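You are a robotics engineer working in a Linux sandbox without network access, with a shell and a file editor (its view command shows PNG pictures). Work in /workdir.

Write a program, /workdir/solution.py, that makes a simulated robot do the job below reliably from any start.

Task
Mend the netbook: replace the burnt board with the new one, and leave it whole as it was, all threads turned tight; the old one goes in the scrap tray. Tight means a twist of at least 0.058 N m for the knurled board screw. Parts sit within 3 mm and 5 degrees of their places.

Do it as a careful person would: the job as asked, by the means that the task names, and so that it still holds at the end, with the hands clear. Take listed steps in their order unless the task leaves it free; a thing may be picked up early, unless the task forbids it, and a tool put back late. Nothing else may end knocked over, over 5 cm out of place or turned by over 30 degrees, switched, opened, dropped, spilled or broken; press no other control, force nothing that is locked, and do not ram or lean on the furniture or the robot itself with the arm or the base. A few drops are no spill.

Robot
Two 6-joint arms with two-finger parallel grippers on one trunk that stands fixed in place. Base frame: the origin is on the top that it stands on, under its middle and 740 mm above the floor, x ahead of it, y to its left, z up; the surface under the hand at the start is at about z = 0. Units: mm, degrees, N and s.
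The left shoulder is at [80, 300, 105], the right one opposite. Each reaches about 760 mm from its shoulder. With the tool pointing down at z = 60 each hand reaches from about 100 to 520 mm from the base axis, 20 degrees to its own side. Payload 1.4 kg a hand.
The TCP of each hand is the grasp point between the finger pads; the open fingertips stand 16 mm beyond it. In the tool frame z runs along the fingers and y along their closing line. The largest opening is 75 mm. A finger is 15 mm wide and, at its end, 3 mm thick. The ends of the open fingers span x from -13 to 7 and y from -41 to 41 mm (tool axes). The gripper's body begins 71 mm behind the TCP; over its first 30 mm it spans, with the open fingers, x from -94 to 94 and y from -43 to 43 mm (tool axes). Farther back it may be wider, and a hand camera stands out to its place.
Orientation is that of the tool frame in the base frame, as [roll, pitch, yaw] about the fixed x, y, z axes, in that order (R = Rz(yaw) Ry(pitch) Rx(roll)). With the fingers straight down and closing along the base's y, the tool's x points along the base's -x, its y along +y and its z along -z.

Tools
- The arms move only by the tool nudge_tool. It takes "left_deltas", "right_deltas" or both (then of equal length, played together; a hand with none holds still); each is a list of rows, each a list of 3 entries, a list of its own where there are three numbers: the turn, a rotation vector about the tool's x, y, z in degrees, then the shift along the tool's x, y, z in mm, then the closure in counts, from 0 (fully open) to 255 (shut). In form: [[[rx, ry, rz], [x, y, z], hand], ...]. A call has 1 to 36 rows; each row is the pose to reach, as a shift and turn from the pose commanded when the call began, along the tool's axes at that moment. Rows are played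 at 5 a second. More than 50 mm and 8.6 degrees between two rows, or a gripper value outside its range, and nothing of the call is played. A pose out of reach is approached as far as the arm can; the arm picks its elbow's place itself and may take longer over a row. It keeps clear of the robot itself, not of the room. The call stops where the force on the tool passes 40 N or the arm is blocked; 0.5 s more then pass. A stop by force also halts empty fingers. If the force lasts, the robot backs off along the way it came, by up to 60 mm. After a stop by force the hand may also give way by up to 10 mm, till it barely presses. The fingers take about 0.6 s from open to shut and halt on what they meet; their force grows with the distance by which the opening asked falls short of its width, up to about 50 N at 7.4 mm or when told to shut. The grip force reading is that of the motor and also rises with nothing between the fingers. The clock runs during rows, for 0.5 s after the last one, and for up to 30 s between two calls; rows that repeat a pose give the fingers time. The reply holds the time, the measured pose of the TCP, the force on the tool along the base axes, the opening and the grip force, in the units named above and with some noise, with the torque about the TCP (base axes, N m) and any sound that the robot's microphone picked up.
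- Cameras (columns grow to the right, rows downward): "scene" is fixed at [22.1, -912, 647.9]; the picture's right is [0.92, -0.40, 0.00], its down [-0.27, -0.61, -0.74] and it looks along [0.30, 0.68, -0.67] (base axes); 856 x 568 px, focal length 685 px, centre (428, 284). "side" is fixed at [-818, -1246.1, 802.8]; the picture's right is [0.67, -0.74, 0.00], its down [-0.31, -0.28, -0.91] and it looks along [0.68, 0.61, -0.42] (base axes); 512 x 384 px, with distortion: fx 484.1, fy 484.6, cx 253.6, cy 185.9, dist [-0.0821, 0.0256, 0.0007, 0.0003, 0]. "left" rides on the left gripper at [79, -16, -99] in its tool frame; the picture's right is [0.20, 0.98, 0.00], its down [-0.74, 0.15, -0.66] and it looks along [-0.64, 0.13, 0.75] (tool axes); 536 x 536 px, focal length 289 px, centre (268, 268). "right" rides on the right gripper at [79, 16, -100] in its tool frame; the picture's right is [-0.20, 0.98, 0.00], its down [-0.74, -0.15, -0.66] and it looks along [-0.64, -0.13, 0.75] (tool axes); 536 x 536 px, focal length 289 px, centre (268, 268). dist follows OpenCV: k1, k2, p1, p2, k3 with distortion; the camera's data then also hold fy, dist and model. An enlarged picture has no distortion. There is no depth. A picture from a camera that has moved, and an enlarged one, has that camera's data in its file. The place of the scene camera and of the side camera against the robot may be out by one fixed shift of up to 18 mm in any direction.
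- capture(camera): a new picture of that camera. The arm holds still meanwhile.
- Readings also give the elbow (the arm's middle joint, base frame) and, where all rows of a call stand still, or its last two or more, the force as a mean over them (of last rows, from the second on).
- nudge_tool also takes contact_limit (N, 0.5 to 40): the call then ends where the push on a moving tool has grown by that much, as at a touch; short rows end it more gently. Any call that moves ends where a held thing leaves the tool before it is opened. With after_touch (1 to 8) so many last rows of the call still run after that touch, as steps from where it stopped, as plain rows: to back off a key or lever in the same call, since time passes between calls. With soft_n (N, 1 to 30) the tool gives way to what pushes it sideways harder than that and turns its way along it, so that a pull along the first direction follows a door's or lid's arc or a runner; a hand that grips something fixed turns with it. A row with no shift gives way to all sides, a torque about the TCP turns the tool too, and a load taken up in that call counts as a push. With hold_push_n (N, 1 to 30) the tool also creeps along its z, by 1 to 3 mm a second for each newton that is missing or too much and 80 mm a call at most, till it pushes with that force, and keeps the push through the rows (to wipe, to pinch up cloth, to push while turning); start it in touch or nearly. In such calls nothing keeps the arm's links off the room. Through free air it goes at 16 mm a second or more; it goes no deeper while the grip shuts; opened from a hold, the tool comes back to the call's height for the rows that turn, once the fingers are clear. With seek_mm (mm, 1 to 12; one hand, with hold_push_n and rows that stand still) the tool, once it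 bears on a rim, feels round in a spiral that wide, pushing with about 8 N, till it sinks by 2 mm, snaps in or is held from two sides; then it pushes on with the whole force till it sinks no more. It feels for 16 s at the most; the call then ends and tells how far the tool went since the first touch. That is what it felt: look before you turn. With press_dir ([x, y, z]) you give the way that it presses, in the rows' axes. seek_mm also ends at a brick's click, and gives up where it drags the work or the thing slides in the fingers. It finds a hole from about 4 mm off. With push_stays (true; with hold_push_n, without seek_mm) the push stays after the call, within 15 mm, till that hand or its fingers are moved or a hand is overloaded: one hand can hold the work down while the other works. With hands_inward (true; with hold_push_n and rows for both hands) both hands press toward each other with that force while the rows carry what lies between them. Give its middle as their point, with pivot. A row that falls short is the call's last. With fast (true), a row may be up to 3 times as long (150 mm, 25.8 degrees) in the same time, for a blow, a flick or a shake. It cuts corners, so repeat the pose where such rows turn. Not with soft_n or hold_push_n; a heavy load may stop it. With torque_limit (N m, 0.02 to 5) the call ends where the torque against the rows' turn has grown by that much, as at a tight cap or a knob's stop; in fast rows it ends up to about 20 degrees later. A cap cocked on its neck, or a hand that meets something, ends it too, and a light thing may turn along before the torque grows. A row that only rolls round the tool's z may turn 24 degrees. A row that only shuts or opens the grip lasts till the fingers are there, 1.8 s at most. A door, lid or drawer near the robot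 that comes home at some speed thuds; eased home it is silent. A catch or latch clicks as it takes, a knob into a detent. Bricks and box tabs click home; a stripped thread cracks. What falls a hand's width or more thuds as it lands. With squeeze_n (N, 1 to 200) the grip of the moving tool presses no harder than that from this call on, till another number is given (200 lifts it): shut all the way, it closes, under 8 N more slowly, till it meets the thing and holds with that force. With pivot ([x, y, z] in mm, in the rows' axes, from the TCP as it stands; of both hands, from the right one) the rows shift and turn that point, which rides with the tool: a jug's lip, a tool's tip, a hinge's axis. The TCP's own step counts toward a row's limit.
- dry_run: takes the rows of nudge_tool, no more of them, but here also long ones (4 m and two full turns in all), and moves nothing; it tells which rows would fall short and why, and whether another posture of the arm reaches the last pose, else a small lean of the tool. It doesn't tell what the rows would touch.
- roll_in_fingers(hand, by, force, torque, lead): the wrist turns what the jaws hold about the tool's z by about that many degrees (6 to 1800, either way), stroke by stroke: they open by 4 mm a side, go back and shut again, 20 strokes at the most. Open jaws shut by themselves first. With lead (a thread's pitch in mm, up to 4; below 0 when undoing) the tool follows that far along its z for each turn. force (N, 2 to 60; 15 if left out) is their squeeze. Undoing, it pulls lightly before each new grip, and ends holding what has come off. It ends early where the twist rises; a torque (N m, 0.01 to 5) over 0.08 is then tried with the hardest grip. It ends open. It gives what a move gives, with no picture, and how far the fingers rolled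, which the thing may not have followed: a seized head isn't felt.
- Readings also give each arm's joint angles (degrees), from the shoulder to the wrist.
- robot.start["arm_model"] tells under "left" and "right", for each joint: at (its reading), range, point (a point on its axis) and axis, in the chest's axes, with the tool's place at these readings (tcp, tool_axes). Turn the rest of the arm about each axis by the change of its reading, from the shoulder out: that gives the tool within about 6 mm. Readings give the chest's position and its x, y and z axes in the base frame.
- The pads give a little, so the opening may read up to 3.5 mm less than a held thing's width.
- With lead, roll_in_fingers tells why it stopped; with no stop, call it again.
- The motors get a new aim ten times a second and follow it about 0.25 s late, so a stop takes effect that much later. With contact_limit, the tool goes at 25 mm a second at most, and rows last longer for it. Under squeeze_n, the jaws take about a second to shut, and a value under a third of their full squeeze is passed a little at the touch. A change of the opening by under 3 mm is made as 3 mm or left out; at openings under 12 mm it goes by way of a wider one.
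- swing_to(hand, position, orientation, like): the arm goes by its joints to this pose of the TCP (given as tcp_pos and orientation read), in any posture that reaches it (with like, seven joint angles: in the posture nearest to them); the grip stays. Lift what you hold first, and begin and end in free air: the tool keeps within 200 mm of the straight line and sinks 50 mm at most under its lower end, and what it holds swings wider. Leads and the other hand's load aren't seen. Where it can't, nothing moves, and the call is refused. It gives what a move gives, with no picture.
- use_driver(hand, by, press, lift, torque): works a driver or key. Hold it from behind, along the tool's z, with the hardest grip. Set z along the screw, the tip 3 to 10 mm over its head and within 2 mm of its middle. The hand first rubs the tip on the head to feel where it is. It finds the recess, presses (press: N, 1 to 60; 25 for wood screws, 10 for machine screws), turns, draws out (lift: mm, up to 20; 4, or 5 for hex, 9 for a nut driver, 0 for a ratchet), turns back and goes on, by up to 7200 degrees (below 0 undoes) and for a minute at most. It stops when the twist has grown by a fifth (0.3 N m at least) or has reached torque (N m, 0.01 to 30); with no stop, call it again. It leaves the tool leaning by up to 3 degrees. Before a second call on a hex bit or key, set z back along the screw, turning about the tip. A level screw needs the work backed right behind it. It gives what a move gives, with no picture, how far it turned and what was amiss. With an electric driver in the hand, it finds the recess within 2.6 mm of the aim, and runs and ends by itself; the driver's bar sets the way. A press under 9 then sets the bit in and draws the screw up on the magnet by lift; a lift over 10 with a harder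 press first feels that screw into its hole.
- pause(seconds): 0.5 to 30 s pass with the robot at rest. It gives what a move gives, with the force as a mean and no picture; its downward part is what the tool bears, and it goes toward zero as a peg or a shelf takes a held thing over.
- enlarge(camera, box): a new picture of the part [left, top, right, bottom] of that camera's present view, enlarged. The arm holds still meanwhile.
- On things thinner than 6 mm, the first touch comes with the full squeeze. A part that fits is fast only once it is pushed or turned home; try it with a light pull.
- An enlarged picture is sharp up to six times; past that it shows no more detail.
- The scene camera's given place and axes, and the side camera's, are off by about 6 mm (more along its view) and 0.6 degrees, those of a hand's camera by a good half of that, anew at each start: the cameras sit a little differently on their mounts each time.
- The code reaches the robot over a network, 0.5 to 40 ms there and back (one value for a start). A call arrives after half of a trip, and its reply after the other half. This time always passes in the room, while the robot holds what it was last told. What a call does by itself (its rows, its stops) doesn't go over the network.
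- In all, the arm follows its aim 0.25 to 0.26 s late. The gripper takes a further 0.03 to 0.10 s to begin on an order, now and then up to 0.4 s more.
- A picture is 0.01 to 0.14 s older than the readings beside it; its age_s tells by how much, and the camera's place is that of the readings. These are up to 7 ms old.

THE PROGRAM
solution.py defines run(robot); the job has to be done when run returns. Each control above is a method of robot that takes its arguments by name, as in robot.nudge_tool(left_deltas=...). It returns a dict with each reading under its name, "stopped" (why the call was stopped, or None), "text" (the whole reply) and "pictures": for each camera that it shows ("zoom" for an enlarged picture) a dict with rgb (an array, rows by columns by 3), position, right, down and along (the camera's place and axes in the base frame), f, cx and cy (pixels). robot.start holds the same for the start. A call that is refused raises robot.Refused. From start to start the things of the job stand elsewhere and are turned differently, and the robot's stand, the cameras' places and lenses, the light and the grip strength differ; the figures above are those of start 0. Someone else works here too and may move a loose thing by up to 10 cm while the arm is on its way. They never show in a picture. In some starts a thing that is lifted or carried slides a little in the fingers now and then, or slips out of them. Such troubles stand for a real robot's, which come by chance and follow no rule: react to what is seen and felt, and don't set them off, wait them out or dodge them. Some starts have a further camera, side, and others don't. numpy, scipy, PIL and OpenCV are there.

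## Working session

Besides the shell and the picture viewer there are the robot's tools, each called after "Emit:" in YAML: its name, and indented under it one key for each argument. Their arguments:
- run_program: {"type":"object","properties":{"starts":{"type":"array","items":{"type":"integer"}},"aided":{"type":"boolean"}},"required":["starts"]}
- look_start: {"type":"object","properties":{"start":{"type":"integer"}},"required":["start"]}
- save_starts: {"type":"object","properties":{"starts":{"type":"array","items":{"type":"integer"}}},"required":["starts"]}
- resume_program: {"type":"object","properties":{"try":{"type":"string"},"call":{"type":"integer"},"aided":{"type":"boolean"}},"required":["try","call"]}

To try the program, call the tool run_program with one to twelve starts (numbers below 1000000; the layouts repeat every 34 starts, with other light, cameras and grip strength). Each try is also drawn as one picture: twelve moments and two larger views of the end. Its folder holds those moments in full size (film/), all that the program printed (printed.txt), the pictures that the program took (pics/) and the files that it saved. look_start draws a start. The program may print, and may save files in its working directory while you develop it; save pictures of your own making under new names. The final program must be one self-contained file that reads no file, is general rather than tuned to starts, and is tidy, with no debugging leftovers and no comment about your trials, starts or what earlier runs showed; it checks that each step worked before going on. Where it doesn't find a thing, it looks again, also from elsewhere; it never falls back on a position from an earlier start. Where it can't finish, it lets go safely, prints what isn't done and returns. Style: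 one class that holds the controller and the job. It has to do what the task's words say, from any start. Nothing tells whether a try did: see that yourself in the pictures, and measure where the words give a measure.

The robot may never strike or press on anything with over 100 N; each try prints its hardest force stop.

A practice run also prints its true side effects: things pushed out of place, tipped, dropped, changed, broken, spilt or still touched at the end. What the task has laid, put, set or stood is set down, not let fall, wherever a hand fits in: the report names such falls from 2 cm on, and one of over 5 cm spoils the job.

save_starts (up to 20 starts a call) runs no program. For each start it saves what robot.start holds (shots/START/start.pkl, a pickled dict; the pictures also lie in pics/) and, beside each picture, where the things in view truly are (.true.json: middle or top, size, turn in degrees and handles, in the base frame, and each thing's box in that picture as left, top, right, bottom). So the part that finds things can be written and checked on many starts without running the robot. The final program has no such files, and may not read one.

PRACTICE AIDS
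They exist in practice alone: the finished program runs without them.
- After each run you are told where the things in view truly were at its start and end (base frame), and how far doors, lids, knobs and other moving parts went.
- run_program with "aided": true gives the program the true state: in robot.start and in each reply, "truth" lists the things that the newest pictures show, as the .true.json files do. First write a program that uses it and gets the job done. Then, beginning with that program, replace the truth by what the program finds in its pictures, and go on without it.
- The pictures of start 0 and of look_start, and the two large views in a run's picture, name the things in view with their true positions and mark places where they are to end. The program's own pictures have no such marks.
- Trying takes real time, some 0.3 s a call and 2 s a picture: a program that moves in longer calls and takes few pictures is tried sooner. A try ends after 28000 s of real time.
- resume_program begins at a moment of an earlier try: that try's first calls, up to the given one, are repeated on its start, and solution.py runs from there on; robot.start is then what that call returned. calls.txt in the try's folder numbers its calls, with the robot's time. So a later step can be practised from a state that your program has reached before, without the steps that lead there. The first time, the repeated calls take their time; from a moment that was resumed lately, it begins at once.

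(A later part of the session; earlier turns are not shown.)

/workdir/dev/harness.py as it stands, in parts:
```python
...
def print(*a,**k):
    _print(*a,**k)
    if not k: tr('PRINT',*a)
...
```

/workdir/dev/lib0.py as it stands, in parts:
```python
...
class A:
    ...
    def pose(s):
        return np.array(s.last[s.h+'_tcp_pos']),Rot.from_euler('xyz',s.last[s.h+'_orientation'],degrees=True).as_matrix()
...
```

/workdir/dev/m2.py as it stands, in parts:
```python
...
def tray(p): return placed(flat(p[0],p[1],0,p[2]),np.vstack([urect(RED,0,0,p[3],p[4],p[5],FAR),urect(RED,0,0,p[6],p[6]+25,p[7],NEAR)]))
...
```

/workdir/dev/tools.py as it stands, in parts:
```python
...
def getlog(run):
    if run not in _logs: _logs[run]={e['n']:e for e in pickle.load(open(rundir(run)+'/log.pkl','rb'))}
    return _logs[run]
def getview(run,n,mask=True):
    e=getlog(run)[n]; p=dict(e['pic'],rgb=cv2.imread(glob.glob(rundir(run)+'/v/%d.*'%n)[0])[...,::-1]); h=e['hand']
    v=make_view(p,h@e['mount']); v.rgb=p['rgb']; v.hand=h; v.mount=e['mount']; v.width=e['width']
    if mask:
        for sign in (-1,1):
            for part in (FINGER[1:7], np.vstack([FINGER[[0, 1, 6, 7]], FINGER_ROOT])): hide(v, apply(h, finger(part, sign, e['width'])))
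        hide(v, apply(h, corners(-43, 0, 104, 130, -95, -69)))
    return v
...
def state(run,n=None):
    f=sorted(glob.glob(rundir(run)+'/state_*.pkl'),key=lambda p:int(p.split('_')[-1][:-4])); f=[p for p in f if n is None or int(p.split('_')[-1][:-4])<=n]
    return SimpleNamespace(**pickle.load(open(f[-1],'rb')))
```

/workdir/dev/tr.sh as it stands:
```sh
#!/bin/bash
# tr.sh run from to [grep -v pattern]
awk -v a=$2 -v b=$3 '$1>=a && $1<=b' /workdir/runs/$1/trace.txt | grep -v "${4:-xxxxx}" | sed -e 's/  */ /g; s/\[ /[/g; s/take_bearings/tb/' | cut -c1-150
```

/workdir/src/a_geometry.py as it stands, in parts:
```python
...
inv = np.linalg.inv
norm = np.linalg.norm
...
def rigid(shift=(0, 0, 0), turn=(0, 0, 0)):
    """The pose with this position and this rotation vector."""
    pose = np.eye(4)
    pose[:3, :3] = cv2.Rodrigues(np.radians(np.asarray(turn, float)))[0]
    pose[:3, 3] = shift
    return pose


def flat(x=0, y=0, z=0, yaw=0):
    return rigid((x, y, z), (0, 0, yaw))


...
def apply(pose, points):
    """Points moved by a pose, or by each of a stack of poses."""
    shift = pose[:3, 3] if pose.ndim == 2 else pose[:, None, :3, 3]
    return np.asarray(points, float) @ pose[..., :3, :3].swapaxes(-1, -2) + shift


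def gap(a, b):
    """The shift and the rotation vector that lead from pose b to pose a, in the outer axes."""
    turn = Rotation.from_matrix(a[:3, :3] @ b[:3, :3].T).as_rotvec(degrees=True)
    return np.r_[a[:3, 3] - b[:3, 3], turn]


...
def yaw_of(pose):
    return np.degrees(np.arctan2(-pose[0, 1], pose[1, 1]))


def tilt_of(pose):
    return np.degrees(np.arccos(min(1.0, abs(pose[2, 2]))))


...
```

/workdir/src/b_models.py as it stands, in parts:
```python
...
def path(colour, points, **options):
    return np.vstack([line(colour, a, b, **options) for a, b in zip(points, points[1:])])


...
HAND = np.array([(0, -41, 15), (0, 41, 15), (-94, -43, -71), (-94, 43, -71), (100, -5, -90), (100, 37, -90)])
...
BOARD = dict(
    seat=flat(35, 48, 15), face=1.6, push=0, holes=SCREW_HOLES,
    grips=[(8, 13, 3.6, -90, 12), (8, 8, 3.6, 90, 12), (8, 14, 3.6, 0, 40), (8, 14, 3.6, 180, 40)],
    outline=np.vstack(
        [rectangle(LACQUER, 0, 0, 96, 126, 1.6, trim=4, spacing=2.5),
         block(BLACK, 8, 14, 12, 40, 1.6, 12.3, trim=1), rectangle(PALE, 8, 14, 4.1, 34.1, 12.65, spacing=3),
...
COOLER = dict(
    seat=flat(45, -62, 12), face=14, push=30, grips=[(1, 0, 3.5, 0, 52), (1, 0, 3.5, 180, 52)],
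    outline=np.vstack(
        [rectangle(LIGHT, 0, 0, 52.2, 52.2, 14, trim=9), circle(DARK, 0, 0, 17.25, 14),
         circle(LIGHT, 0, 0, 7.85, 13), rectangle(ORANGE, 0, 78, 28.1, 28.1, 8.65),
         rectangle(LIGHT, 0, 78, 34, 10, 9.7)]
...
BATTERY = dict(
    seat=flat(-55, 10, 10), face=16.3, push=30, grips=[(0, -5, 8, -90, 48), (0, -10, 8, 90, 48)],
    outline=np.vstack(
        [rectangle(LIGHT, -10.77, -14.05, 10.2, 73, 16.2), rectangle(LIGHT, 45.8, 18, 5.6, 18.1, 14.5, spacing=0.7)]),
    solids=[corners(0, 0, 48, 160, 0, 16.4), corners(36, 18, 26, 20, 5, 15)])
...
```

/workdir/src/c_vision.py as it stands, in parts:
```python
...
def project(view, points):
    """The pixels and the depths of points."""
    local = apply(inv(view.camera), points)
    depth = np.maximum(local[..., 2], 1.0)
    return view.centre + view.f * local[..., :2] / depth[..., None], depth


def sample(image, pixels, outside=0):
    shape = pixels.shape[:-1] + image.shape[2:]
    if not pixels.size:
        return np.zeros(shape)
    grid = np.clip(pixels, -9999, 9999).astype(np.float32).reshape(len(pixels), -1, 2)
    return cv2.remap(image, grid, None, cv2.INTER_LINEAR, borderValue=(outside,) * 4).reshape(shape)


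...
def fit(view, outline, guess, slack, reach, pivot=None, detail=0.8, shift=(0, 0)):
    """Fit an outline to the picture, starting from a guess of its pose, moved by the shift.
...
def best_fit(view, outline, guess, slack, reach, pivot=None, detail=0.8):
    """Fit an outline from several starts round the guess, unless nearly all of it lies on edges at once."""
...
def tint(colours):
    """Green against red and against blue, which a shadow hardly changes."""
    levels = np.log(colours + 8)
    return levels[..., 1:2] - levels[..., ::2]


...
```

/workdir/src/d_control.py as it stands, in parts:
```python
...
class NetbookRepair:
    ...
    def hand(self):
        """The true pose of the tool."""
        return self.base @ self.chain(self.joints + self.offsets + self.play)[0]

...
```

View /workdir/view/m1.jpg

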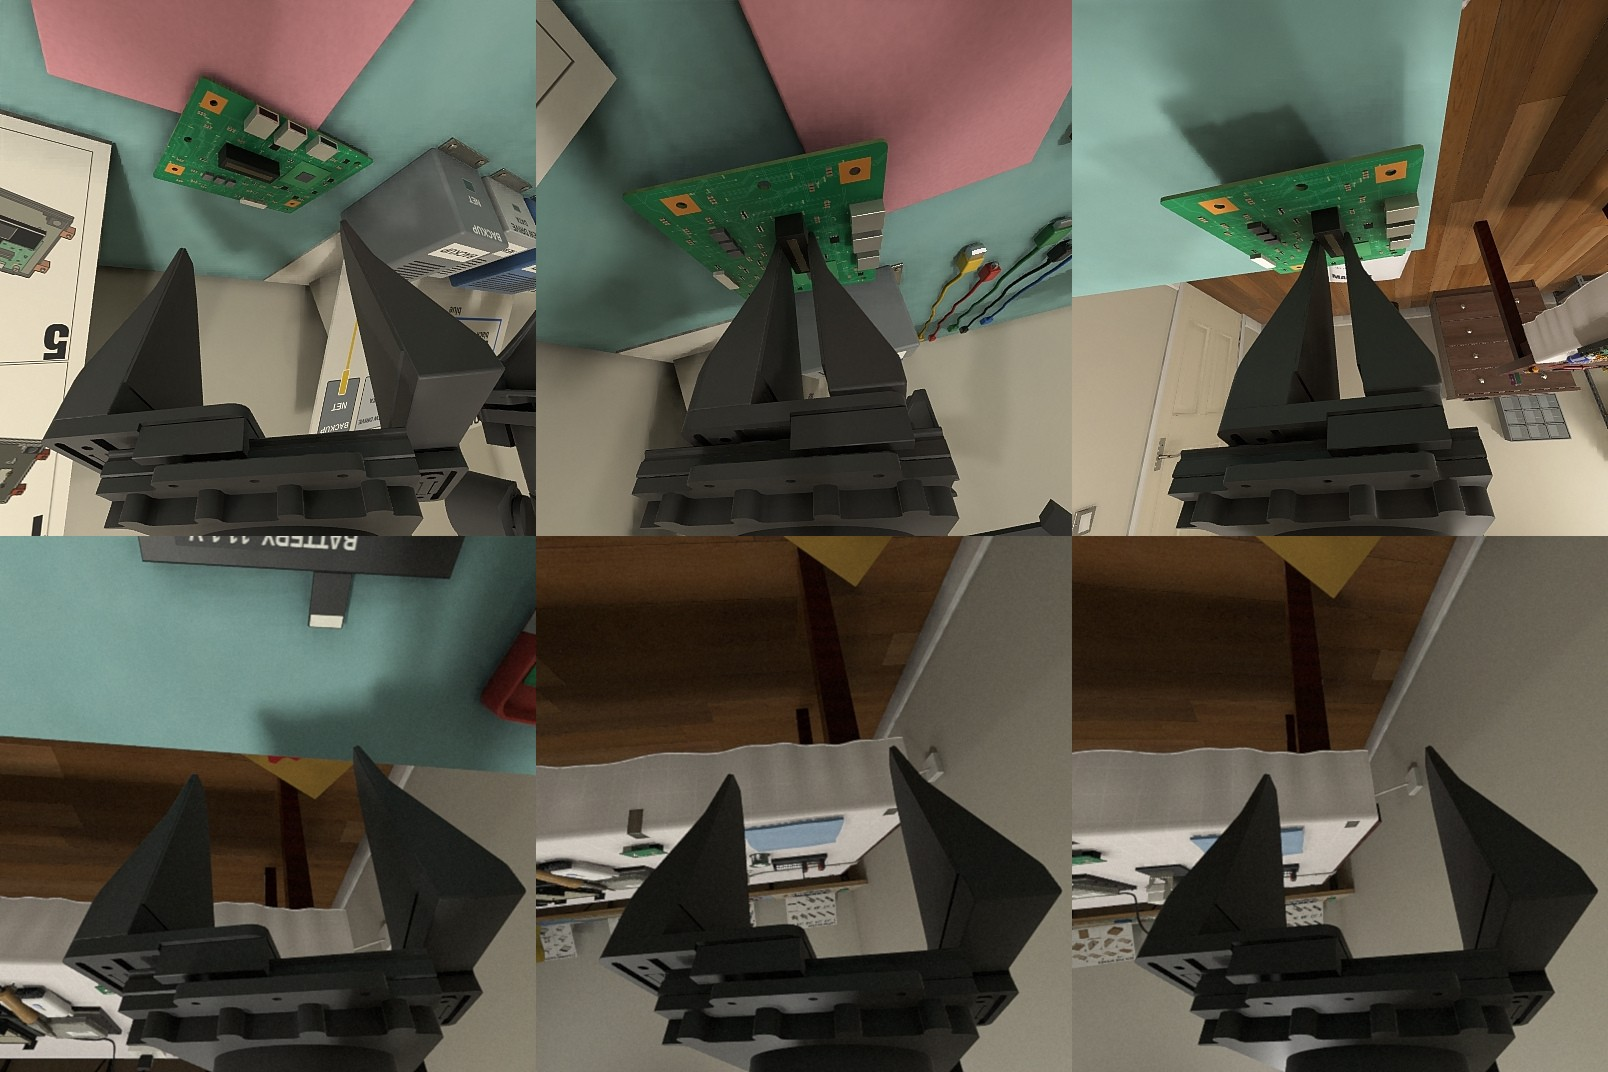

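```bash
cd /workdir; cat > /tmp/a.py <<'E'
exec(open('/workdir/dev/tools.py').read())
L=getlog('031_start305'); s=state('031_start305',129)
print(s.tray.pose[:3,3], yaw_of(s.tray.pose))
for n in (115,116):
    e=L[n]; cmd=e['cmd']
    for r in e['args']['right_deltas'][::2]:
        p=s.base@cmd@rigid(r[1],r[0])
        pts=apply(p@s.grip,np.vstack(s.new.solids))
        print(n,p[:3,3],'tilt %.0f yaw %.0f'%(tilt_of(p),yaw_of(p)),'board tilt %.0f low %.0f'%(tilt_of(p@s.grip),pts[:,2].min()),'hand low %.0f'%apply(p,HAND)[2:,2].min())
    print(e['reply']['heard'] if 'heard' in e['reply'] else None)
E
python3 /tmp/a.py
```

```text
[  21.84 -281.61    1.52] 3.823733355343623
115 [128.57 280.72  52.28] tilt 25 yaw 83 board tilt 7 low 27 hand low 93
115 [ 91.86 280.86  63.82] tilt 25 yaw 83 board tilt 7 low 38 hand low 104
115 [ 47.59 254.29  65.35] tilt 24 yaw 76 board tilt 8 low 37 hand low 109
115 [ 35.32 199.95  68.36] tilt 22 yaw 63 board tilt 10 low 36 hand low 117
115 [ 27.66 144.81  71.26] tilt 19 yaw 50 board tilt 11 low 35 hand low 126
115 [24.98 89.73 73.97] tilt 17 yaw 37 board tilt 13 low 34 hand low 134
115 [27.41 35.5  76.44] tilt 15 yaw 23 board tilt 15 low 34 hand low 141
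115 [ 34.81 -17.18  78.61] tilt 13 yaw 10 board tilt 16 low 35 hand low 147
115 [ 45.26 -67.68  80.41] tilt 11 yaw -3 board tilt 17 low 36 hand low 152
115 [  38.74 -115.48   81.83] tilt 10 yaw -16 board tilt 17 low 37 hand low 155
115 [  36.6  -160.1    82.82] tilt 9 yaw -29 board tilt 17 low 39 hand low 158
115 [  38.98 -201.12   83.37] tilt 8 yaw -42 board tilt 17 low 40 hand low 159
115 [  45.75 -238.18   83.47] tilt 8 yaw -56 board tilt 17 low 42 hand low 159
115 [  41.38 -270.95   83.12] tilt 9 yaw -69 board tilt 16 low 43 hand low 156
115 [   4.66 -299.14   82.34] tilt 10 yaw -82 board tilt 15 low 42 hand low 152
115 [ -34.62 -322.49   81.16] tilt 12 yaw -95 board tilt 14 low 43 hand low 148
115 [ -75.93 -340.75   79.59] tilt 14 yaw -108 board tilt 12 low 43 hand low 142
115 [-118.71 -353.74   77.7 ] tilt 16 yaw -121 board tilt 10 low 44 hand low 136
thud
116 [-162.36 -361.27   75.53] tilt 18 yaw -133 board tilt 8 low 45 hand low 129
116 [-206.25 -363.26   73.12] tilt 20 yaw -146 board tilt 6 low 46 hand low 122
116 [-249.71 -359.66   70.54] tilt 22 yaw -159 board tilt 3 low 48 hand low 115
116 [-292.02 -350.5    67.85] tilt 24 yaw -171 board tilt 1 low 49 hand low 109
116 [-332.46 -335.91   65.1 ] tilt 27 yaw 176 board tilt 3 low 44 hand low 101
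116 [-332.46 -335.91   61.06] tilt 27 yaw 176 board tilt 3 low 39 hand low 97
None
```

```bash
cd /workdir; sed -n '110,120p' runs/031_start305/calls.txt | cut -c1-200; cat > /tmp/a.py <<'E'
exec(open('/workdir/dev/tools.py').read())
L=getlog('031_start305'); s=state('031_start305',129)
for n in range(111,118): r=L[n]['reply']; print(n,L[n]['name'],r.get('right_tcp_pos'),r.get('right_width'),r.get('right_finger_force'),r.get('right_contact_force'),r.get('clock'))
print(s.base, s.offsets)
v=getview('031_start305',117); 
best=None
for ry in range(-40,41,5):
  for dz in (-5,0,5):
    g=v.hand@rigid((0,0,12+dz))@rigid(turn=(0,ry,0))@rigid((0,0,-12))@s.grip
    f=fit(v,BOARD['outline'],g,(4,5),6)
    if best is None or f.count>best.count: best=f
print(best.count,best.share,gap(inv(v.hand)@best.pose,s.grip), best.pose[:3,3],tilt_of(best.pose))
E
python3 /tmp/a.py; cd runs/031_start305/film; python3 -c "
import cv2,numpy as np
ims=[cv2.imread(f) for f in ('07_113s.png','08_137s.png','09_153s.png','10_186s.png')]
print(ims[0].shape)
cv2.imwrite('/workdir/view/m1.jpg',np.vstack([np.hstack(ims[:2]),np.hstack(ims[2:])]))"
```

```text
110 155.6 s capture
111 157.0 s nudge_tool
112 158.6 s nudge_tool
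113 158.6 s capture
114 159.0 s dry_run
115 166.8 s nudge_tool
116 169.6 s nudge_tool
117 169.6 s capture
118 170.0 s dry_run
119 171.4 s nudge_tool
120 171.4 s capture
111 nudge_tool [456.4, 15.1, 28.8] 11.3 30.7 [0.8, -0.2, 0.1] 157.0
112 nudge_tool [456.2, 15.4, 42.9] 11.3 30.9 [-1.1, -0.3, -0.6] 158.6
113 capture None None None None None
114 dry_run None None None None None
115 nudge_tool [188.2, -623.4, 77.3] 11.1 28.8 [2.4, -4.0, -0.4] 166.8
116 nudge_tool [-3.3, -600.9, 62.3] 11.1 29.0 [-0.4, -3.8, -0.6] 169.6
117 capture None None None None None
[[   1.      0.      0.   -327.89]
 [  -0.      1.      0.    265.92]
 [   0.      0.      1.     -2.39]
 [   0.      0.      0.      1.  ]] [-0.    0.1  -0.2   0.87 -1.7  -3.91]
274 0.7007672634271099 [ 4.12  0.07  8.74 -0.03 10.38 -0.05] [-345.14 -321.76   31.47] 10.926015744877576
(400, 640, 3)
```

View /workdir/view/m1.jpg

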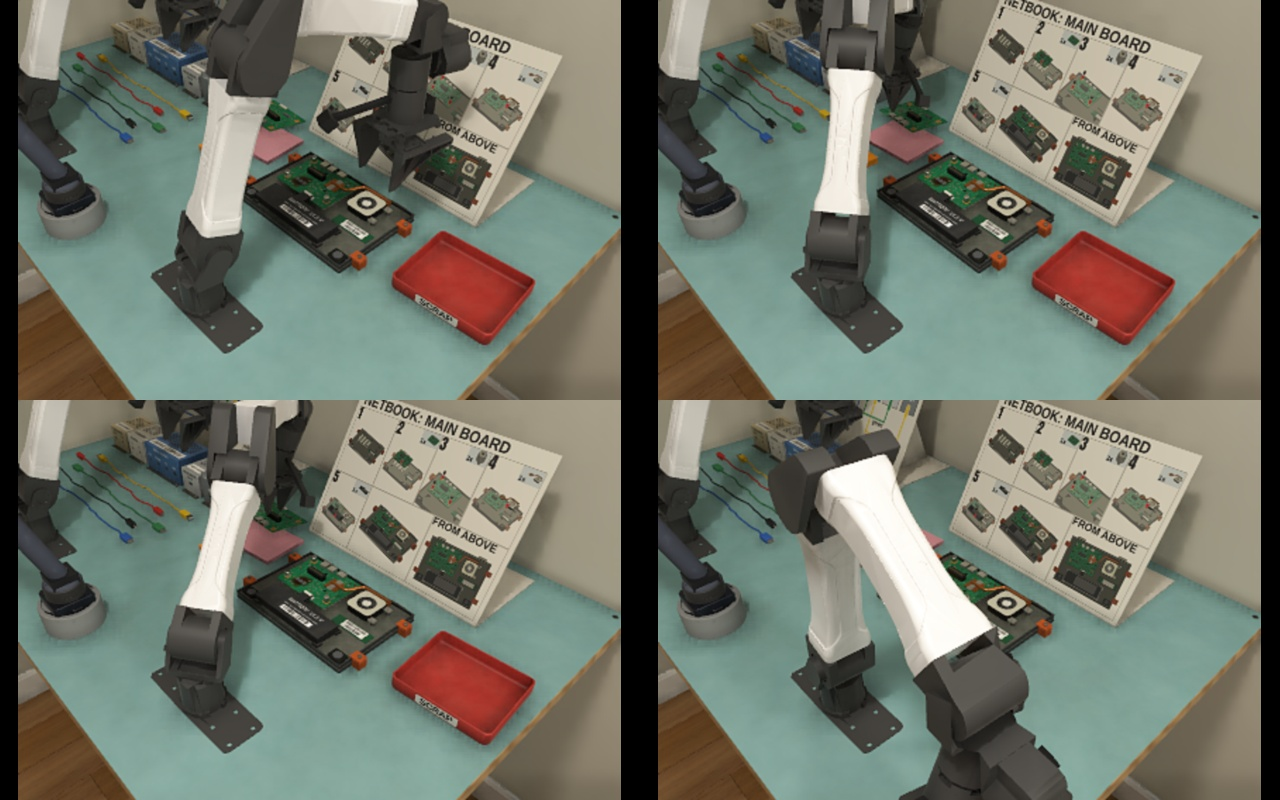

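```bash
cd /workdir; cat dev/events.py; cat > /tmp/a.py <<'E'
import glob,re,numpy as np
np.set_printoptions(precision=1,suppress=True,linewidth=200)
for f in sorted(glob.glob('/workdir/runs/0[23]*/trace.txt')):
    held=None
    for l in open(f):
        m=re.match(r'(\d+) +hold (.*?) [\d.]+ [\d.]+',l)
        if m: held=m[2]; lean=None
        if 'press' in l or 'slipped' in l: 
            if held and 'slipped' in l and 'PRINT' in l: print(f[14:26],l.strip()[:110])
            if 'press' in l or 'PRINT' in l: held=None
        m=re.match(r'(\d+) +refit (.*?) \S+ \[(.*?)\] at',l)
        if m and held and m[2]==held:
            g=np.array(m[3].split(),float)
            if np.linalg.norm(g[:3])>2.5 or np.linalg.norm(g[3:])>2.5: print(f[14:26],m[1],held,g)
        if held and 'refit FAILED' in l: print(f[14:26],l.strip()[:100])
        m=re.match(r'(\d+) +see_head .*? \[(.*?)\] at .*grip \[',l)
        if m and held:
            g=np.array(m[2].split(),float)
            if np.linalg.norm(g[:3])>2.0 and g[2]>-5.5: print(f[14:26],m[1],held,g)
E
python3 /tmp/a.py | head -120
```

```text
import re,glob,sys,numpy as np
np.set_printoptions(precision=0,suppress=True,linewidth=200)
for d in sorted(glob.glob('/workdir/runs/%s_*'%sys.argv[1])):
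    last={}; held=None; ev=[]
    for l in open(d+'/trace.txt'):
        m=re.match(r'(\d+) +hold ([a-z ]+?) [\d.]+ ',l)
        if m: held=m[2]
        m=re.match(r'(\d+) +(spot) ([a-z ]+) True .*\[(.*)\]',l) or re.match(r'(\d+) +(refit) ([a-z ]+?) \d.* at \[(.*)\]',l)
        if 'slipped' in l and 'PRINT' in l: ev.append('%s:OUT %s'%(l.split()[0],held)); last.pop(held,None)
        if m:
            p=np.array(m[4].split(),float)
            if m[2]=='spot' and m[3] in last and np.linalg.norm(p[:2]-last[m[3]][:2])>18: ev.append('%s:moved %s %s->%s'%(m[1],m[3],last[m[3]][[0,1,4]],p[[0,1,4]]))
            if m[2]=='refit':
                g=np.array(re.search(r'\[(.*?)\] at',l)[1].split(),float)
                if m[3]==held and (np.linalg.norm(g[:3])>4.5 or np.linalg.norm(g[3:])>4): ev.append('%s:slide %s %.0fmm %.0fdeg'%(m[1],m[3],np.linalg.norm(g[:3]),np.linalg.norm(g[3:])))
            last[m[3]]=p
        m=re.match(r'(\d+) +see_head .*?\[(.*?)\] at .* grip \[',l)
        if m:
            g=np.array(m[2].split(),float)
            if np.linalg.norm(g[:3])>2.5: ev.append('%s:screw %s'%(m[1],g))
    if ev: print(d[-3:],'; '.join(ev))
022_start105 75 battery [-0.4 -0.1 -3.1 -0.1  1.  -0. ]
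022_start109 1010 PRINT Trouble in fitting the cooler: the cooler slipped out of the fingers.
022_start112 92 battery [-1.7  0.1 -1.3 -2.7  2.1 -0. ]
022_start112 432 new board [-0.  -0.2 -2.5 -0.3  0.1 -0. ]
022_start112 933 battery [ 0.5 -1.1 -0.9 -0.7 -2.5  0. ]
022_start125 763 PRINT Trouble in fitting the cooler: the cooler slipped out of the fingers.
022_start125 823 battery [ 0.1 -0.3 -4.6 -1.7 -0.3  0. ]
023_start117 429 new board [-0.   0.1 -3.   2.1 -0.1 -0. ]
023_start124 373 burnt board [ 0.5 -0.1 -6.1  0.3 -2.1  0.3]
023_start124 373    refit FAILED the scrap tray is not where it was last seen ['33/0.28', '59/0.54']
023_start124 399 burnt board [-0.4 -0.1 -2.7 -0.5 -2.1 -0.1]
023_start124 401    refit FAILED the scrap tray is not where it was last seen ['29/0.31', '35/0.42']
023_start124 403 burnt board [ 1.2 -0.7  0.3 -3.  -5.3  0.8]
023_start124 429    refit FAILED the scrap tray is not where it was last seen ['31/0.26', '55/0.53']
023_start124 455    refit FAILED the scrap tray is not where it was last seen ['26/0.23', '26/0.23']
023_start126 423 new board [ 1.  -0.3  3.  -0.1  1.1  0. ]
023_start128 156 new board [ 0.1  0.4 -2.7  1.9 -0.6  0.4]
025_start139 466 screw [-0.1  2.6  0.7 -0.   0.  -2.5]
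025_start144 446 PRINT Trouble in scrapping the burnt board: the burnt board slipped out of the fingers.
025_start169 775 screw [ 0.6  1.7  1.2  0.   0.  -0.2]
026_start171 98 PRINT Trouble in taking the cooler off: the cooler slipped out of the fingers.
026_start171 987 battery [-0.3 -0.4 -6.2 -1.8  0.8  0. ]
026_start174 64 cooler [-0.2 -0.1 -6.  -0.2  0.7 -0.1]
026_start174 445 new board [0.8 1.1 2.1 0.1 0.1 0.1]
026_start179 66 cooler [-0.2  0.1 -5.  -0.1  0.8 -0. ]
026_start179 938 battery [ 0.  -0.2 -2.9 -1.1  0.  -0.1]
026_start184 65 PRINT Trouble in taking the cooler off: the cooler slipped out of the fingers.
026_start190 78 PRINT Trouble in taking the battery out: the battery slipped out of the fingers.
026_start190 96 PRINT Trouble in taking the battery out: the battery slipped out of the fingers.
026_start190 463 burnt board [ 0.2  0.3 -3.   2.4 -0.4  0.3]
026_start190 494 PRINT Trouble in fitting the new board: the new board slipped out of the fingers.
026_start190 914 cooler [-1.2  0.  -7.7  0.1  5.4  0.1]
026_start197 80 PRINT Trouble in taking the battery out: the battery slipped out of the fingers.
026_start200 602 screw [ 1.4  0.9  1.2  0.  -0.  -0.3]
028_start204 433 burnt board [-0.3 -0.6 -3.4 -2.9  1.3 -0.1]
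028_start204 684 second screw [-2.5 -0.5  0.7 -0.   0.   1.5]
028_start204 934 PRINT Trouble in fitting the cooler: the cooler slipped out of the fingers.
028_start204 953 cooler [ 0.1 -0.  -5.3 -0.1 -0.6 -0.1]
028_start204 997 battery [-0.1 -0.3 -5.7 -1.3  0.3  0. ]
028_start229 1028 PRINT Trouble in fitting the battery: the battery slipped out of the fingers.
028_start236 470 new board [-0.1  0.1 -1.4  2.5 -0.3 -0.2]
029_start205 46 new board [ 0.4 -0.1 -3.2 -0.1 -3.   0.1]
029_start205 520 new board [ 0.   0.5 -2.8  2.6 -0.1 -0.1]
029_start207 493 first screw [-1.1  2.  -0.1 -0.   0.   0.5]
029_start208 524 first screw [-0.4 -1.8  1.4  0.  -0.   0.8]
029_start208 748 third screw [ 1.5  1.2  1.6  0.  -0.  -1.4]
029_start211 48 PRINT Trouble in clearing the screw rack: the new board slipped out of the fingers.
029_start211 952 cooler [-0.  -0.  -3.6 -0.  -0.4  0. ]
029_start214 727 second screw [-2.1  0.2  0.2 -0.  -0.   0.6]
029_start218 494 first screw [ 1.8  0.1  1.2 -0.   0.  13. ]
029_start218 660 second screw [ 1.8 -0.3  0.9 -0.  -0.   3.2]
029_start221 57 battery [ 0.3 -0.2 -4.1 -0.6 -1.   0. ]
029_start221 76 cooler [-0.2  0.1 -5.5  0.3  1.4 -0.1]
029_start221 584 first screw [ 0.7  1.8  1.3  0.  -0.   2.1]
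029_start221 1060 PRINT Trouble in fitting the battery: the battery slipped out of the fingers.
029_start225 525 first screw [-0.3 -1.7  1.3 -0.   0.   0.3]
029_start234 81 battery [ 0.3 -0.  -2.7 -0.2 -1.3 -0.2]
029_start234 467 burnt board [ 0.2  0.2 -3.6  2.9 -0.9  0.2]
029_start234 498 new board [ 0.   0.6 -2.9  2.6 -0.3 -0. ]
029_start237 960    refit FAILED the cooler is not where it was last seen ['1/0.00>18/0.05']
030_start240 484 new board [-0.   0.4 -2.3  2.8 -0.1 -0. ]
030_start240 576 first screw [-1.7 -0.7  0.9 -0.   0.   0.7]
030_start240 719 second screw [-2.   0.1  0.5 -0.   0.  -0.2]
030_start243 486 new board [ 0.   0.4 -2.4  3.4 -0.1  0. ]
030_start243 917 cooler [-0.   0.  -3.2  0.1  0.   0.2]
030_start251 686 second screw [ 0.2 -1.8  1.3 -0.   0.  -0.1]
030_start256 52 new board [ 0.3 -0.1 -4.5  0.  -3.7  0.2]
030_start256 89 PRINT Trouble in taking the battery out: the battery slipped out of the fingers.
030_start258 488 burnt board [-0.2  0.5 -4.1  3.1  0.9 -0.4]
030_start258 519 new board [ 0.2  0.6 -3.3  3.  -0.5  0.2]
030_start260 107 cooler [-0.1 -0.1 -4.2 -0.3  0.3 -0. ]
031_start257 447 PRINT Trouble in storing the third screw: the third screw slipped out of the fingers.
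031_start273 56 new board [ 0.3 -0.1 -2.8 -0.  -2.3  0.1]
031_start273 89 battery [-0.4 -0.3 -3.5 -1.2  1.8 -0.2]
031_start273 930 cooler [-0.1 -0.1 -3.4 -0.2 -0.  -0. ]
031_start287 747 second screw [-1.8 -1.   1.  -0.   0.   0.6]
031_start287 837 third screw [ 1.4  1.   1.3  0.  -0.  -5.7]
031_start290 87 battery [ 0.1  0.7  0.8  3.7 -1.5 -0.4]
031_start290 473 PRINT Trouble in fitting the new board: the new board slipped out of the fingers.
031_start305 92 PRINT Trouble in clearing the screw rack: the new board slipped out of the fingers.
031_start305 117    refit FAILED the new board is not where it was last seen ['101/0.28']
031_start305 120    refit FAILED the new board is not where it was last seen ['112/0.31']
031_start305 123    refit FAILED the new board is not where it was last seen ['112/0.31']
031_start305 126    refit FAILED the new board is not where it was last seen ['89/0.25>102/0.27']
031_start305 129    refit FAILED the new board is not where it was last seen ['84/0.24>96/0.27']
```

```bash
cd /workdir; cat > /tmp/a.py <<'E'
exec(open('/workdir/dev/tools.py').read())
L=getlog('031_start246'); s=state('031_start246',584)
print(s.base[:3,3],yaw_of(s.base),s.offsets,s.sag,s.ranges)
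for n in (136,137,584,585,586,587):
    e=L[n]; r=e['reply']; row=e['args']['right_deltas'][-1]; c=e['cmd']@rigid(row[1],row[0])
    print(n,len(e['args']['right_deltas']),row,c[:3,3],yaw_of(c),r['right_tcp_pos'],r['right_orientation'],r['right_joint angles'],r['right_contact_force'],r['stopped'])
for row in L[585]['args']['right_deltas']: print(row)
E
python3 /tmp/a.py; grep -h "??" runs/0[23]*/trace.txt | grep -v "held thing\|dry\|fall short\|torque" | cut -c1-200 | sed 's/^[0-9]* //' | sed 's/[0-9.]\+/N/g' | sort | uniq -c | sort -rn | head
```

```text
[-227.23  364.84   -0.26] -0.34674863842812426 [ 0.   -0.35  0.43 -0.02 -1.03  3.36] [-0.14  0.15 -0.09 -0.12 -0.01 -0.11] [[-148.  173.]
 [ -88.  118.]
 [   2.  175.]
 [ -88.   88.]
 [   2.  178.]
 [-118.  118.]]
136 16 [[0.008, -0.158, -224.634], [2.883, 3.247, 0.227], 255] [ 238.9  -262.44   35.48] 124.04590137297588 [239.1, -263.8, 36.0] [179.9, -1.3, -56.7] [26.5, -19.7, 0.0, 141.5, 58.1, 91.3, -96.8] [1.1, -0.9, 3.6] None
137 11 [[0.291, 0.826, 224.995], [-0.677, 6.308, 1.164], 190] [ 233.3  -265.43   34.29] -100.95309247341105 [234.2, -266.1, 34.0] [179.4, 0.8, 79.2] [-2.3, -21.5, 0.0, 142.7, 58.2, 90.8, 98.5] [3.2, 0.2, 1.1] None
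584 1 [[-0.0, -0.0, -0.0], [-0.0, 0.0, 0.0], 190] [ 233.3  -267.13   34.9 ] -100.52954054782285 [232.7, -266.4, 35.0] [179.8, 0.8, 79.6] [-2.6, -21.4, 0.0, 142.4, 58.9, 90.8, 97.9] [-0.6, -0.4, 0.2] None
585 36 [[0.552, -0.687, -211.73], [-6.266, 0.319, -31.025], 190] [ 232.39 -273.01   65.99] 111.20454079045541 [180.4, -273.8, 64.8] [-179.1, 0.1, -176.3] [10.9, -22.6, 0.0, 136.3, 66.3, 90.9, 7.2] [-2.2, -0.5, -1.3] None
586 22 [[0.422, -0.232, -120.438], [-59.488, 6.205, 6.774], 190] [ 239.38 -263.88   58.03] 124.14062526839265 [181.3, -274.1, 64.6] [-179.1, -0.2, -176.0] [10.8, -22.1, 0.0, 136.1, 66.3, 90.9, 6.8] [-3.4, 0.3, -1.6] None
587 22 [[0.732, -0.408, -120.133], [-58.677, 6.248, 6.265], 190] [ 239.38 -263.87   58.03] 124.14146870322381 [181.9, -273.9, 65.2] [-179.1, 0.0, -176.0] [10.8, -22.1, 0.0, 135.9, 66.3, 90.9, 6.8] [-1.7, 0.4, -2.1] None
[[-0.0, -0.066, -0.034], [0.011, 0.091, -9.84], 190]
[[-0.0, -0.133, -0.067], [0.022, 0.182, -19.679], 190]
[[-0.001, -0.199, -0.101], [0.032, 0.273, -29.519], 190]
[[-0.0, -0.202, -6.514], [2.123, -4.809, -29.549], 190]
[[-0.0, -0.206, -12.927], [3.665, -9.863, -29.58], 190]
[[0.0, -0.21, -19.34], [4.669, -14.828, -29.611], 190]
[[0.001, -0.215, -25.753], [5.15, -19.646, -29.643], 190]
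[[0.002, -0.22, -32.166], [5.133, -24.259, -29.674], 190]
[[0.004, -0.226, -38.579], [4.646, -28.612, -29.707], 190]
[[0.006, -0.233, -44.992], [3.725, -32.657, -29.74], 190]
[[0.008, -0.241, -51.405], [2.409, -36.346, -29.774], 190]
[[0.011, -0.249, -57.818], [0.746, -39.639, -29.808], 190]
[[0.015, -0.258, -64.231], [-1.217, -42.499, -29.844], 190]
[[0.02, -0.268, -70.644], [-3.424, -44.897, -29.88], 190]
[[0.025, -0.279, -77.057], [-5.821, -46.809, -29.918], 190]
[[0.031, -0.29, -83.47], [-8.347, -48.218, -29.958], 190]
[[0.038, -0.302, -89.884], [-10.943, -49.112, -29.998], 190]
[[0.046, -0.315, -96.297], [-13.548, -49.489, -30.041], 190]
[[0.055, -0.329, -102.71], [-16.1, -49.351, -30.084], 190]
[[0.066, -0.343, -109.123], [-18.539, -48.709, -30.13], 190]
[[0.078, -0.358, -115.536], [-20.806, -47.579, -30.177], 190]
[[0.091, -0.374, -121.949], [-22.845, -45.985, -30.226], 190]
[[0.106, -0.391, -128.362], [-24.602, -43.956, -30.276], 190]
[[0.122, -0.408, -134.775], [-26.027, -41.527, -30.329], 190]
[[0.141, -0.427, -141.188], [-27.075, -38.74, -30.382], 190]
[[0.162, -0.446, -147.601], [-27.703, -35.639, -30.437], 190]
[[0.185, -0.466, -154.014], [-27.878, -32.276, -30.494], 190]
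[[0.211, -0.487, -160.427], [-27.569, -28.703, -30.551], 190]
[[0.24, -0.509, -166.84], [-26.752, -24.977, -30.61], 190]
[[0.271, -0.532, -173.253], [-25.412, -21.158, -30.669], 190]
[[0.307, -0.555, -179.665], [-23.537, -17.305, -30.729], 190]
[[0.346, -0.58, -186.078], [-21.124, -13.481, -30.789], 190]
[[0.389, -0.605, -192.491], [-18.177, -9.747, -30.849], 190]
[[0.438, -0.631, -198.904], [-14.705, -6.163, -30.908], 190]
[[0.492, -0.659, -205.317], [-10.727, -2.789, -30.967], 190]
[[0.552, -0.687, -211.73], [-6.266, 0.319, -31.025], 190]
     77 ?? ['stops so far: N, the hardest at N N']
     16 ?? ["right hand out of reach, approached as far as the arm can: row N (row N: the arm would meet the robot's body; short by N mm and N degrees)"]
      2 ?? ['stops so far: N, the hardest at N N', 'stopped in row N (right hand): the force on the tool passed its limit at N N (the readings are from after the stop); the commanded pose is now the mea
```

```bash
cd /workdir; dev/tr.sh 031_start257 432 452; ls runs/031_start257/v | sort -n | awk -F. '$1>436 && $1<460' | tr '\n' ' '; python3 - <<'E'
exec(open('/workdir/dev/tools.py').read())
L=getlog('031_start257')
for n in range(444,449): r=L[n]['reply']; print(n,L[n]['name'],len(L[n]['args'].get('right_deltas',[])),r.get('right_tcp_pos'),r.get('right_width'),r.get('right_finger_force'),r.get('clock'),r.get('stopped'))
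E
grep -h -B1 "held thing left" runs/0[23]*/trace.txt | grep '!!' | cut -c1-60
```

```text
432 tb 572/0.87 [-0.5 -0.75 1.26 0.68 -0.32 0.08] at [7.31 -5.72 37.05 0.67 -106.44]
434 tb 568/0.87 [0.55 0.04 -0.06 -0.03 0. -0.02] at [4.35 -4.66 35.18 0.54 -106.67]
434 line_up calls 3 [0.45 -0.01 0.16 -0.53 -0.06 0.06]
435 see_head 56/1.00 56/1.00 [0.06 -0.03 -0.01 0. 0. 1.12] at [5.06 -4.03 30.92 0. -138.96] grip 
436 roll [5.18 -3.42 36.01 0.29 117.63] 8.1 53.7 F [3.5, 1.3, 0.1] Mz -0.04 t 494.2
437 hold third screw 8.1 54.2
438 tb 623/0.83 [-0.44 1.14 -0.27 -0.67 0.05 0.08] at [4.75 -2.76 35.75 0.88 117.6 ]
439 see_head 56/1.00 56/1.00 [0.1 0.4 0.27 -0. -0. -0.38] at [5.1 -3.6 31.5 0. 84.9] grip [0.86 0.04 4.25]
445 see_head 56/1.00 56/1.00 [-0.01 -0. 0. 0. -0. -0.07] at [5.59 -3.09 40.17 0.1 85.23] grip [0.85 0.05 4.25]
446 lift_screw True
446 ## checkpoint after undoing the third screw t 500.1
446 ==== storing the third screw
447 !! None stopped in row 7 (right hand): the held thing left the tool; the commanded pose is now the measured one
447 ?? ['stopped in row 7 (right hand): the held thing left the tool; the commanded pose is now the measured one']
447 travel FAILED the third screw slipped out of the fingers []
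447 PRINT Trouble in storing the third screw: the third screw slipped out of the fingers.
449 travel [-39.65 295.2 48.9 0. 61.73] miss [-0.45 0.75 -0.29] lag [0.09 0.5 -0.43 0.07 0.11 0.35] F [0.3, 0.3, 2.2]
451 tb 156/1.00 [0.7 1.3 -3.88 -1.29 0.18 -0.32] at [-38.41 295.66 44.21 1.34 61.51]
451 line_up calls 1 [-1.25 -0.45 0.69 1.28 -0.38 0.22]
438.jpg 439.jpg 445.jpg 451.jpg 452.jpg 453.jpg 456.jpg 457.jpg 458.jpg 444 nudge_tool 1 [289.6, -267.2, 48.5] 8.1 53.8 498.9 None
445 enlarge 0 None None None None None
446 nudge_tool 3 [290.9, -267.0, 59.3] 8.1 54.0 500.1 None
447 nudge_tool 14 [308.4, -111.4, 86.9] 0.0 41.6 502.5 stopped in row 7 (right hand): the held thing left the tool; the commanded pose is now the measured one
448 nudge_tool 1 [308.3, -111.4, 86.9] 11.1 0.0 503.5 None
1010 !! None stopped in row 10 (right hand): the held thing 
763 !! None stopped in row 6 (right hand): the held thing le
446 !! None stopped in row 7 (right hand): the held thing le
98 !! None stopped in row 5 (right hand): the held thing lef
65 !! None stopped in row 9 (right hand): the held thing lef
78 !! None stopped in row 21 (right hand): the held thing le
96 !! None stopped in row 5 (right hand): the held thing lef
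494 !! None stopped in row 10 (right hand): the held thing l
80 !! None stopped in row 10 (right hand): the held thing le
934 !! None stopped in row 10 (right hand): the held thing l
1028 !! None stopped in row 5 (right hand): the held thing l
48 !! None stopped in row 6 (right hand): the held thing lef
1060 !! None stopped in row 6 (right hand): the held thing l
89 !! None stopped in row 22 (right hand): the held thing le
447 !! None stopped in row 7 (right hand): the held thing le
473 !! None stopped in row 6 (right hand): the held thing le
92 !! None stopped in row 4 (right hand): the held thing lef
```

```bash
cd /workdir; cat > dev/bat.py <<'E'
exec(open('/workdir/dev/tools.py').read())
import os
def colour_at(v,pts):
    px=project(v,pts)[0]; px=px[sample(v.hidden,px,255)==0]
    return sample(v.image,px) if len(px) else np.full((1,3),np.nan)
out=[]
for d in sorted(glob.glob('/workdir/runs/02[5-9]*')+glob.glob('/workdir/runs/03*')):
    run=os.path.basename(d)
    if not os.path.exists(d+'/log.pkl'): continue
    for l in open(d+'/trace.txt'):
        m=re.match(r'(\d+) +spot (battery|cooler) True (.*) \[(.*)\]',l)
        if m:
            p=np.array(m[4].split(),float); v=getview(run,int(m[1])); M=BATTERY if m[2]=='battery' else COOLER
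            f=best_fit(v,M['outline'],flat(*p[:3],p[4]),(6,8),8)
            if m[2]=='battery':
                body=colour_at(v,apply(f.pose,np.mgrid[-20:21:5,-76:77:8,16.2:17].reshape(3,-1).T)); lab=colour_at(v,apply(f.pose,np.mgrid[-14:-7:2,-48:20:3,16.2:17].reshape(3,-1).T))
                out.append((m[2],run,m[1],f.count,round(f.share,2),p[2:4],'body50/70',np.percentile(body.mean(1),[20,50,70]),'label %.0f'%np.median(lab.mean(1)),'tint',np.median(tint(body),0)-np.median(tint(lab),0)))
            else: out.append((m[2],run,m[1],f.count,round(f.share,2),p[2:4]))
for o in sorted(out,key=lambda o:(o[0],o[4])):
    if o[0]=='battery' and (o[4]<.9 or int(o[2])%5==0) or o[0]=='cooler' and o[4]<.88: print(*o)
print(len(out),len(BATTERY['outline']),len(COOLER['outline']))
E
python3 dev/bat.py
```

```text
battery 031_start290 937 93 0.54 [-3.53 23.54] body50/70 [13.91 36.07 45.47] label 40 tint [ 0.01 -0.08]
battery 031_start290 939 116 0.67 [16.02 12.2 ] body50/70 [32.6  43.45 70.38] label 73 tint [-0.27  0.31]
battery 031_start290 944 115 0.67 [38.91  3.65] body50/70 [34.64 72.75 97.66] label 73 tint [-0.02  0.03]
battery 031_start290 951 118 0.69 [-10.03  19.96] body50/70 [38.46 47.44 77.9 ] label 90 tint [-0.26  0.36]
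battery 031_start290 956 122 0.71 [31.84 11.  ] body50/70 [ 43.45  82.39 104.96] label 85 tint [-0.02  0.04]
battery 031_start290 946 123 0.72 [15.82  3.6 ] body50/70 [39.53 61.89 97.38] label 81 tint [-0.09  0.09]
battery 031_start290 961 125 0.73 [-8.09 17.07] body50/70 [36.74 47.   75.46] label 86 tint [-0.26  0.34]
battery 025_start144 925 163 0.95 [8.29 2.44] body50/70 [43.18 62.62 75.53] label 133 tint [ 0.01 -0.01]
battery 026_start183 985 169 0.98 [6.1  1.03] body50/70 [48.45 62.12 71.97] label 158 tint [ 0.01 -0.  ]
battery 029_start216 945 168 0.98 [5.15 1.27] body50/70 [55.57 77.34 90.97] label 192 tint [ 0.03 -0.01]
battery 025_start158 960 171 0.99 [5.36 1.47] body50/70 [60.65 65.33 78.75] label 179 tint [0. 0.]
battery 025_start159 890 171 0.99 [7.6  4.05] body50/70 [49.19 73.58 83.25] label 136 tint [ 0.02 -0.03]
battery 026_start190 100 170 0.99 [6.4  2.15] body50/70 [60.64 72.8  82.16] label 184 tint [-0.01  0.02]
battery 026_start197 900 171 0.99 [1.67 0.9 ] body50/70 [ 72.68 102.47 112.79] label 206 tint [-0.   -0.01]
battery 029_start214 980 170 0.99 [5.96 1.12] body50/70 [48.73 66.78 80.83] label 177 tint [0.01 0.01]
battery 029_start234 955 171 0.99 [4.53 0.34] body50/70 [36.44 48.86 60.65] label 113 tint [ 0.02 -0.02]
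battery 030_start256 940 170 0.99 [3.15 1.57] body50/70 [58.81 69.44 81.59] label 202 tint [-0.01  0.02]
battery 026_start189 875 172 1.0 [4.62 1.31] body50/70 [47.08 57.21 65.01] label 172 tint [0.01 0.01]
battery 028_start232 1020 172 1.0 [3.82 0.35] body50/70 [28.34 34.21 41.15] label 94 tint [0.01 0.01]
battery 030_start240 1005 172 1.0 [-0.9   1.39] body50/70 [33.99 37.67 46.45] label 116 tint [0.01 0.  ]
cooler 030_start260 935 232 0.77 [6.61 1.58]
123 172 340
```

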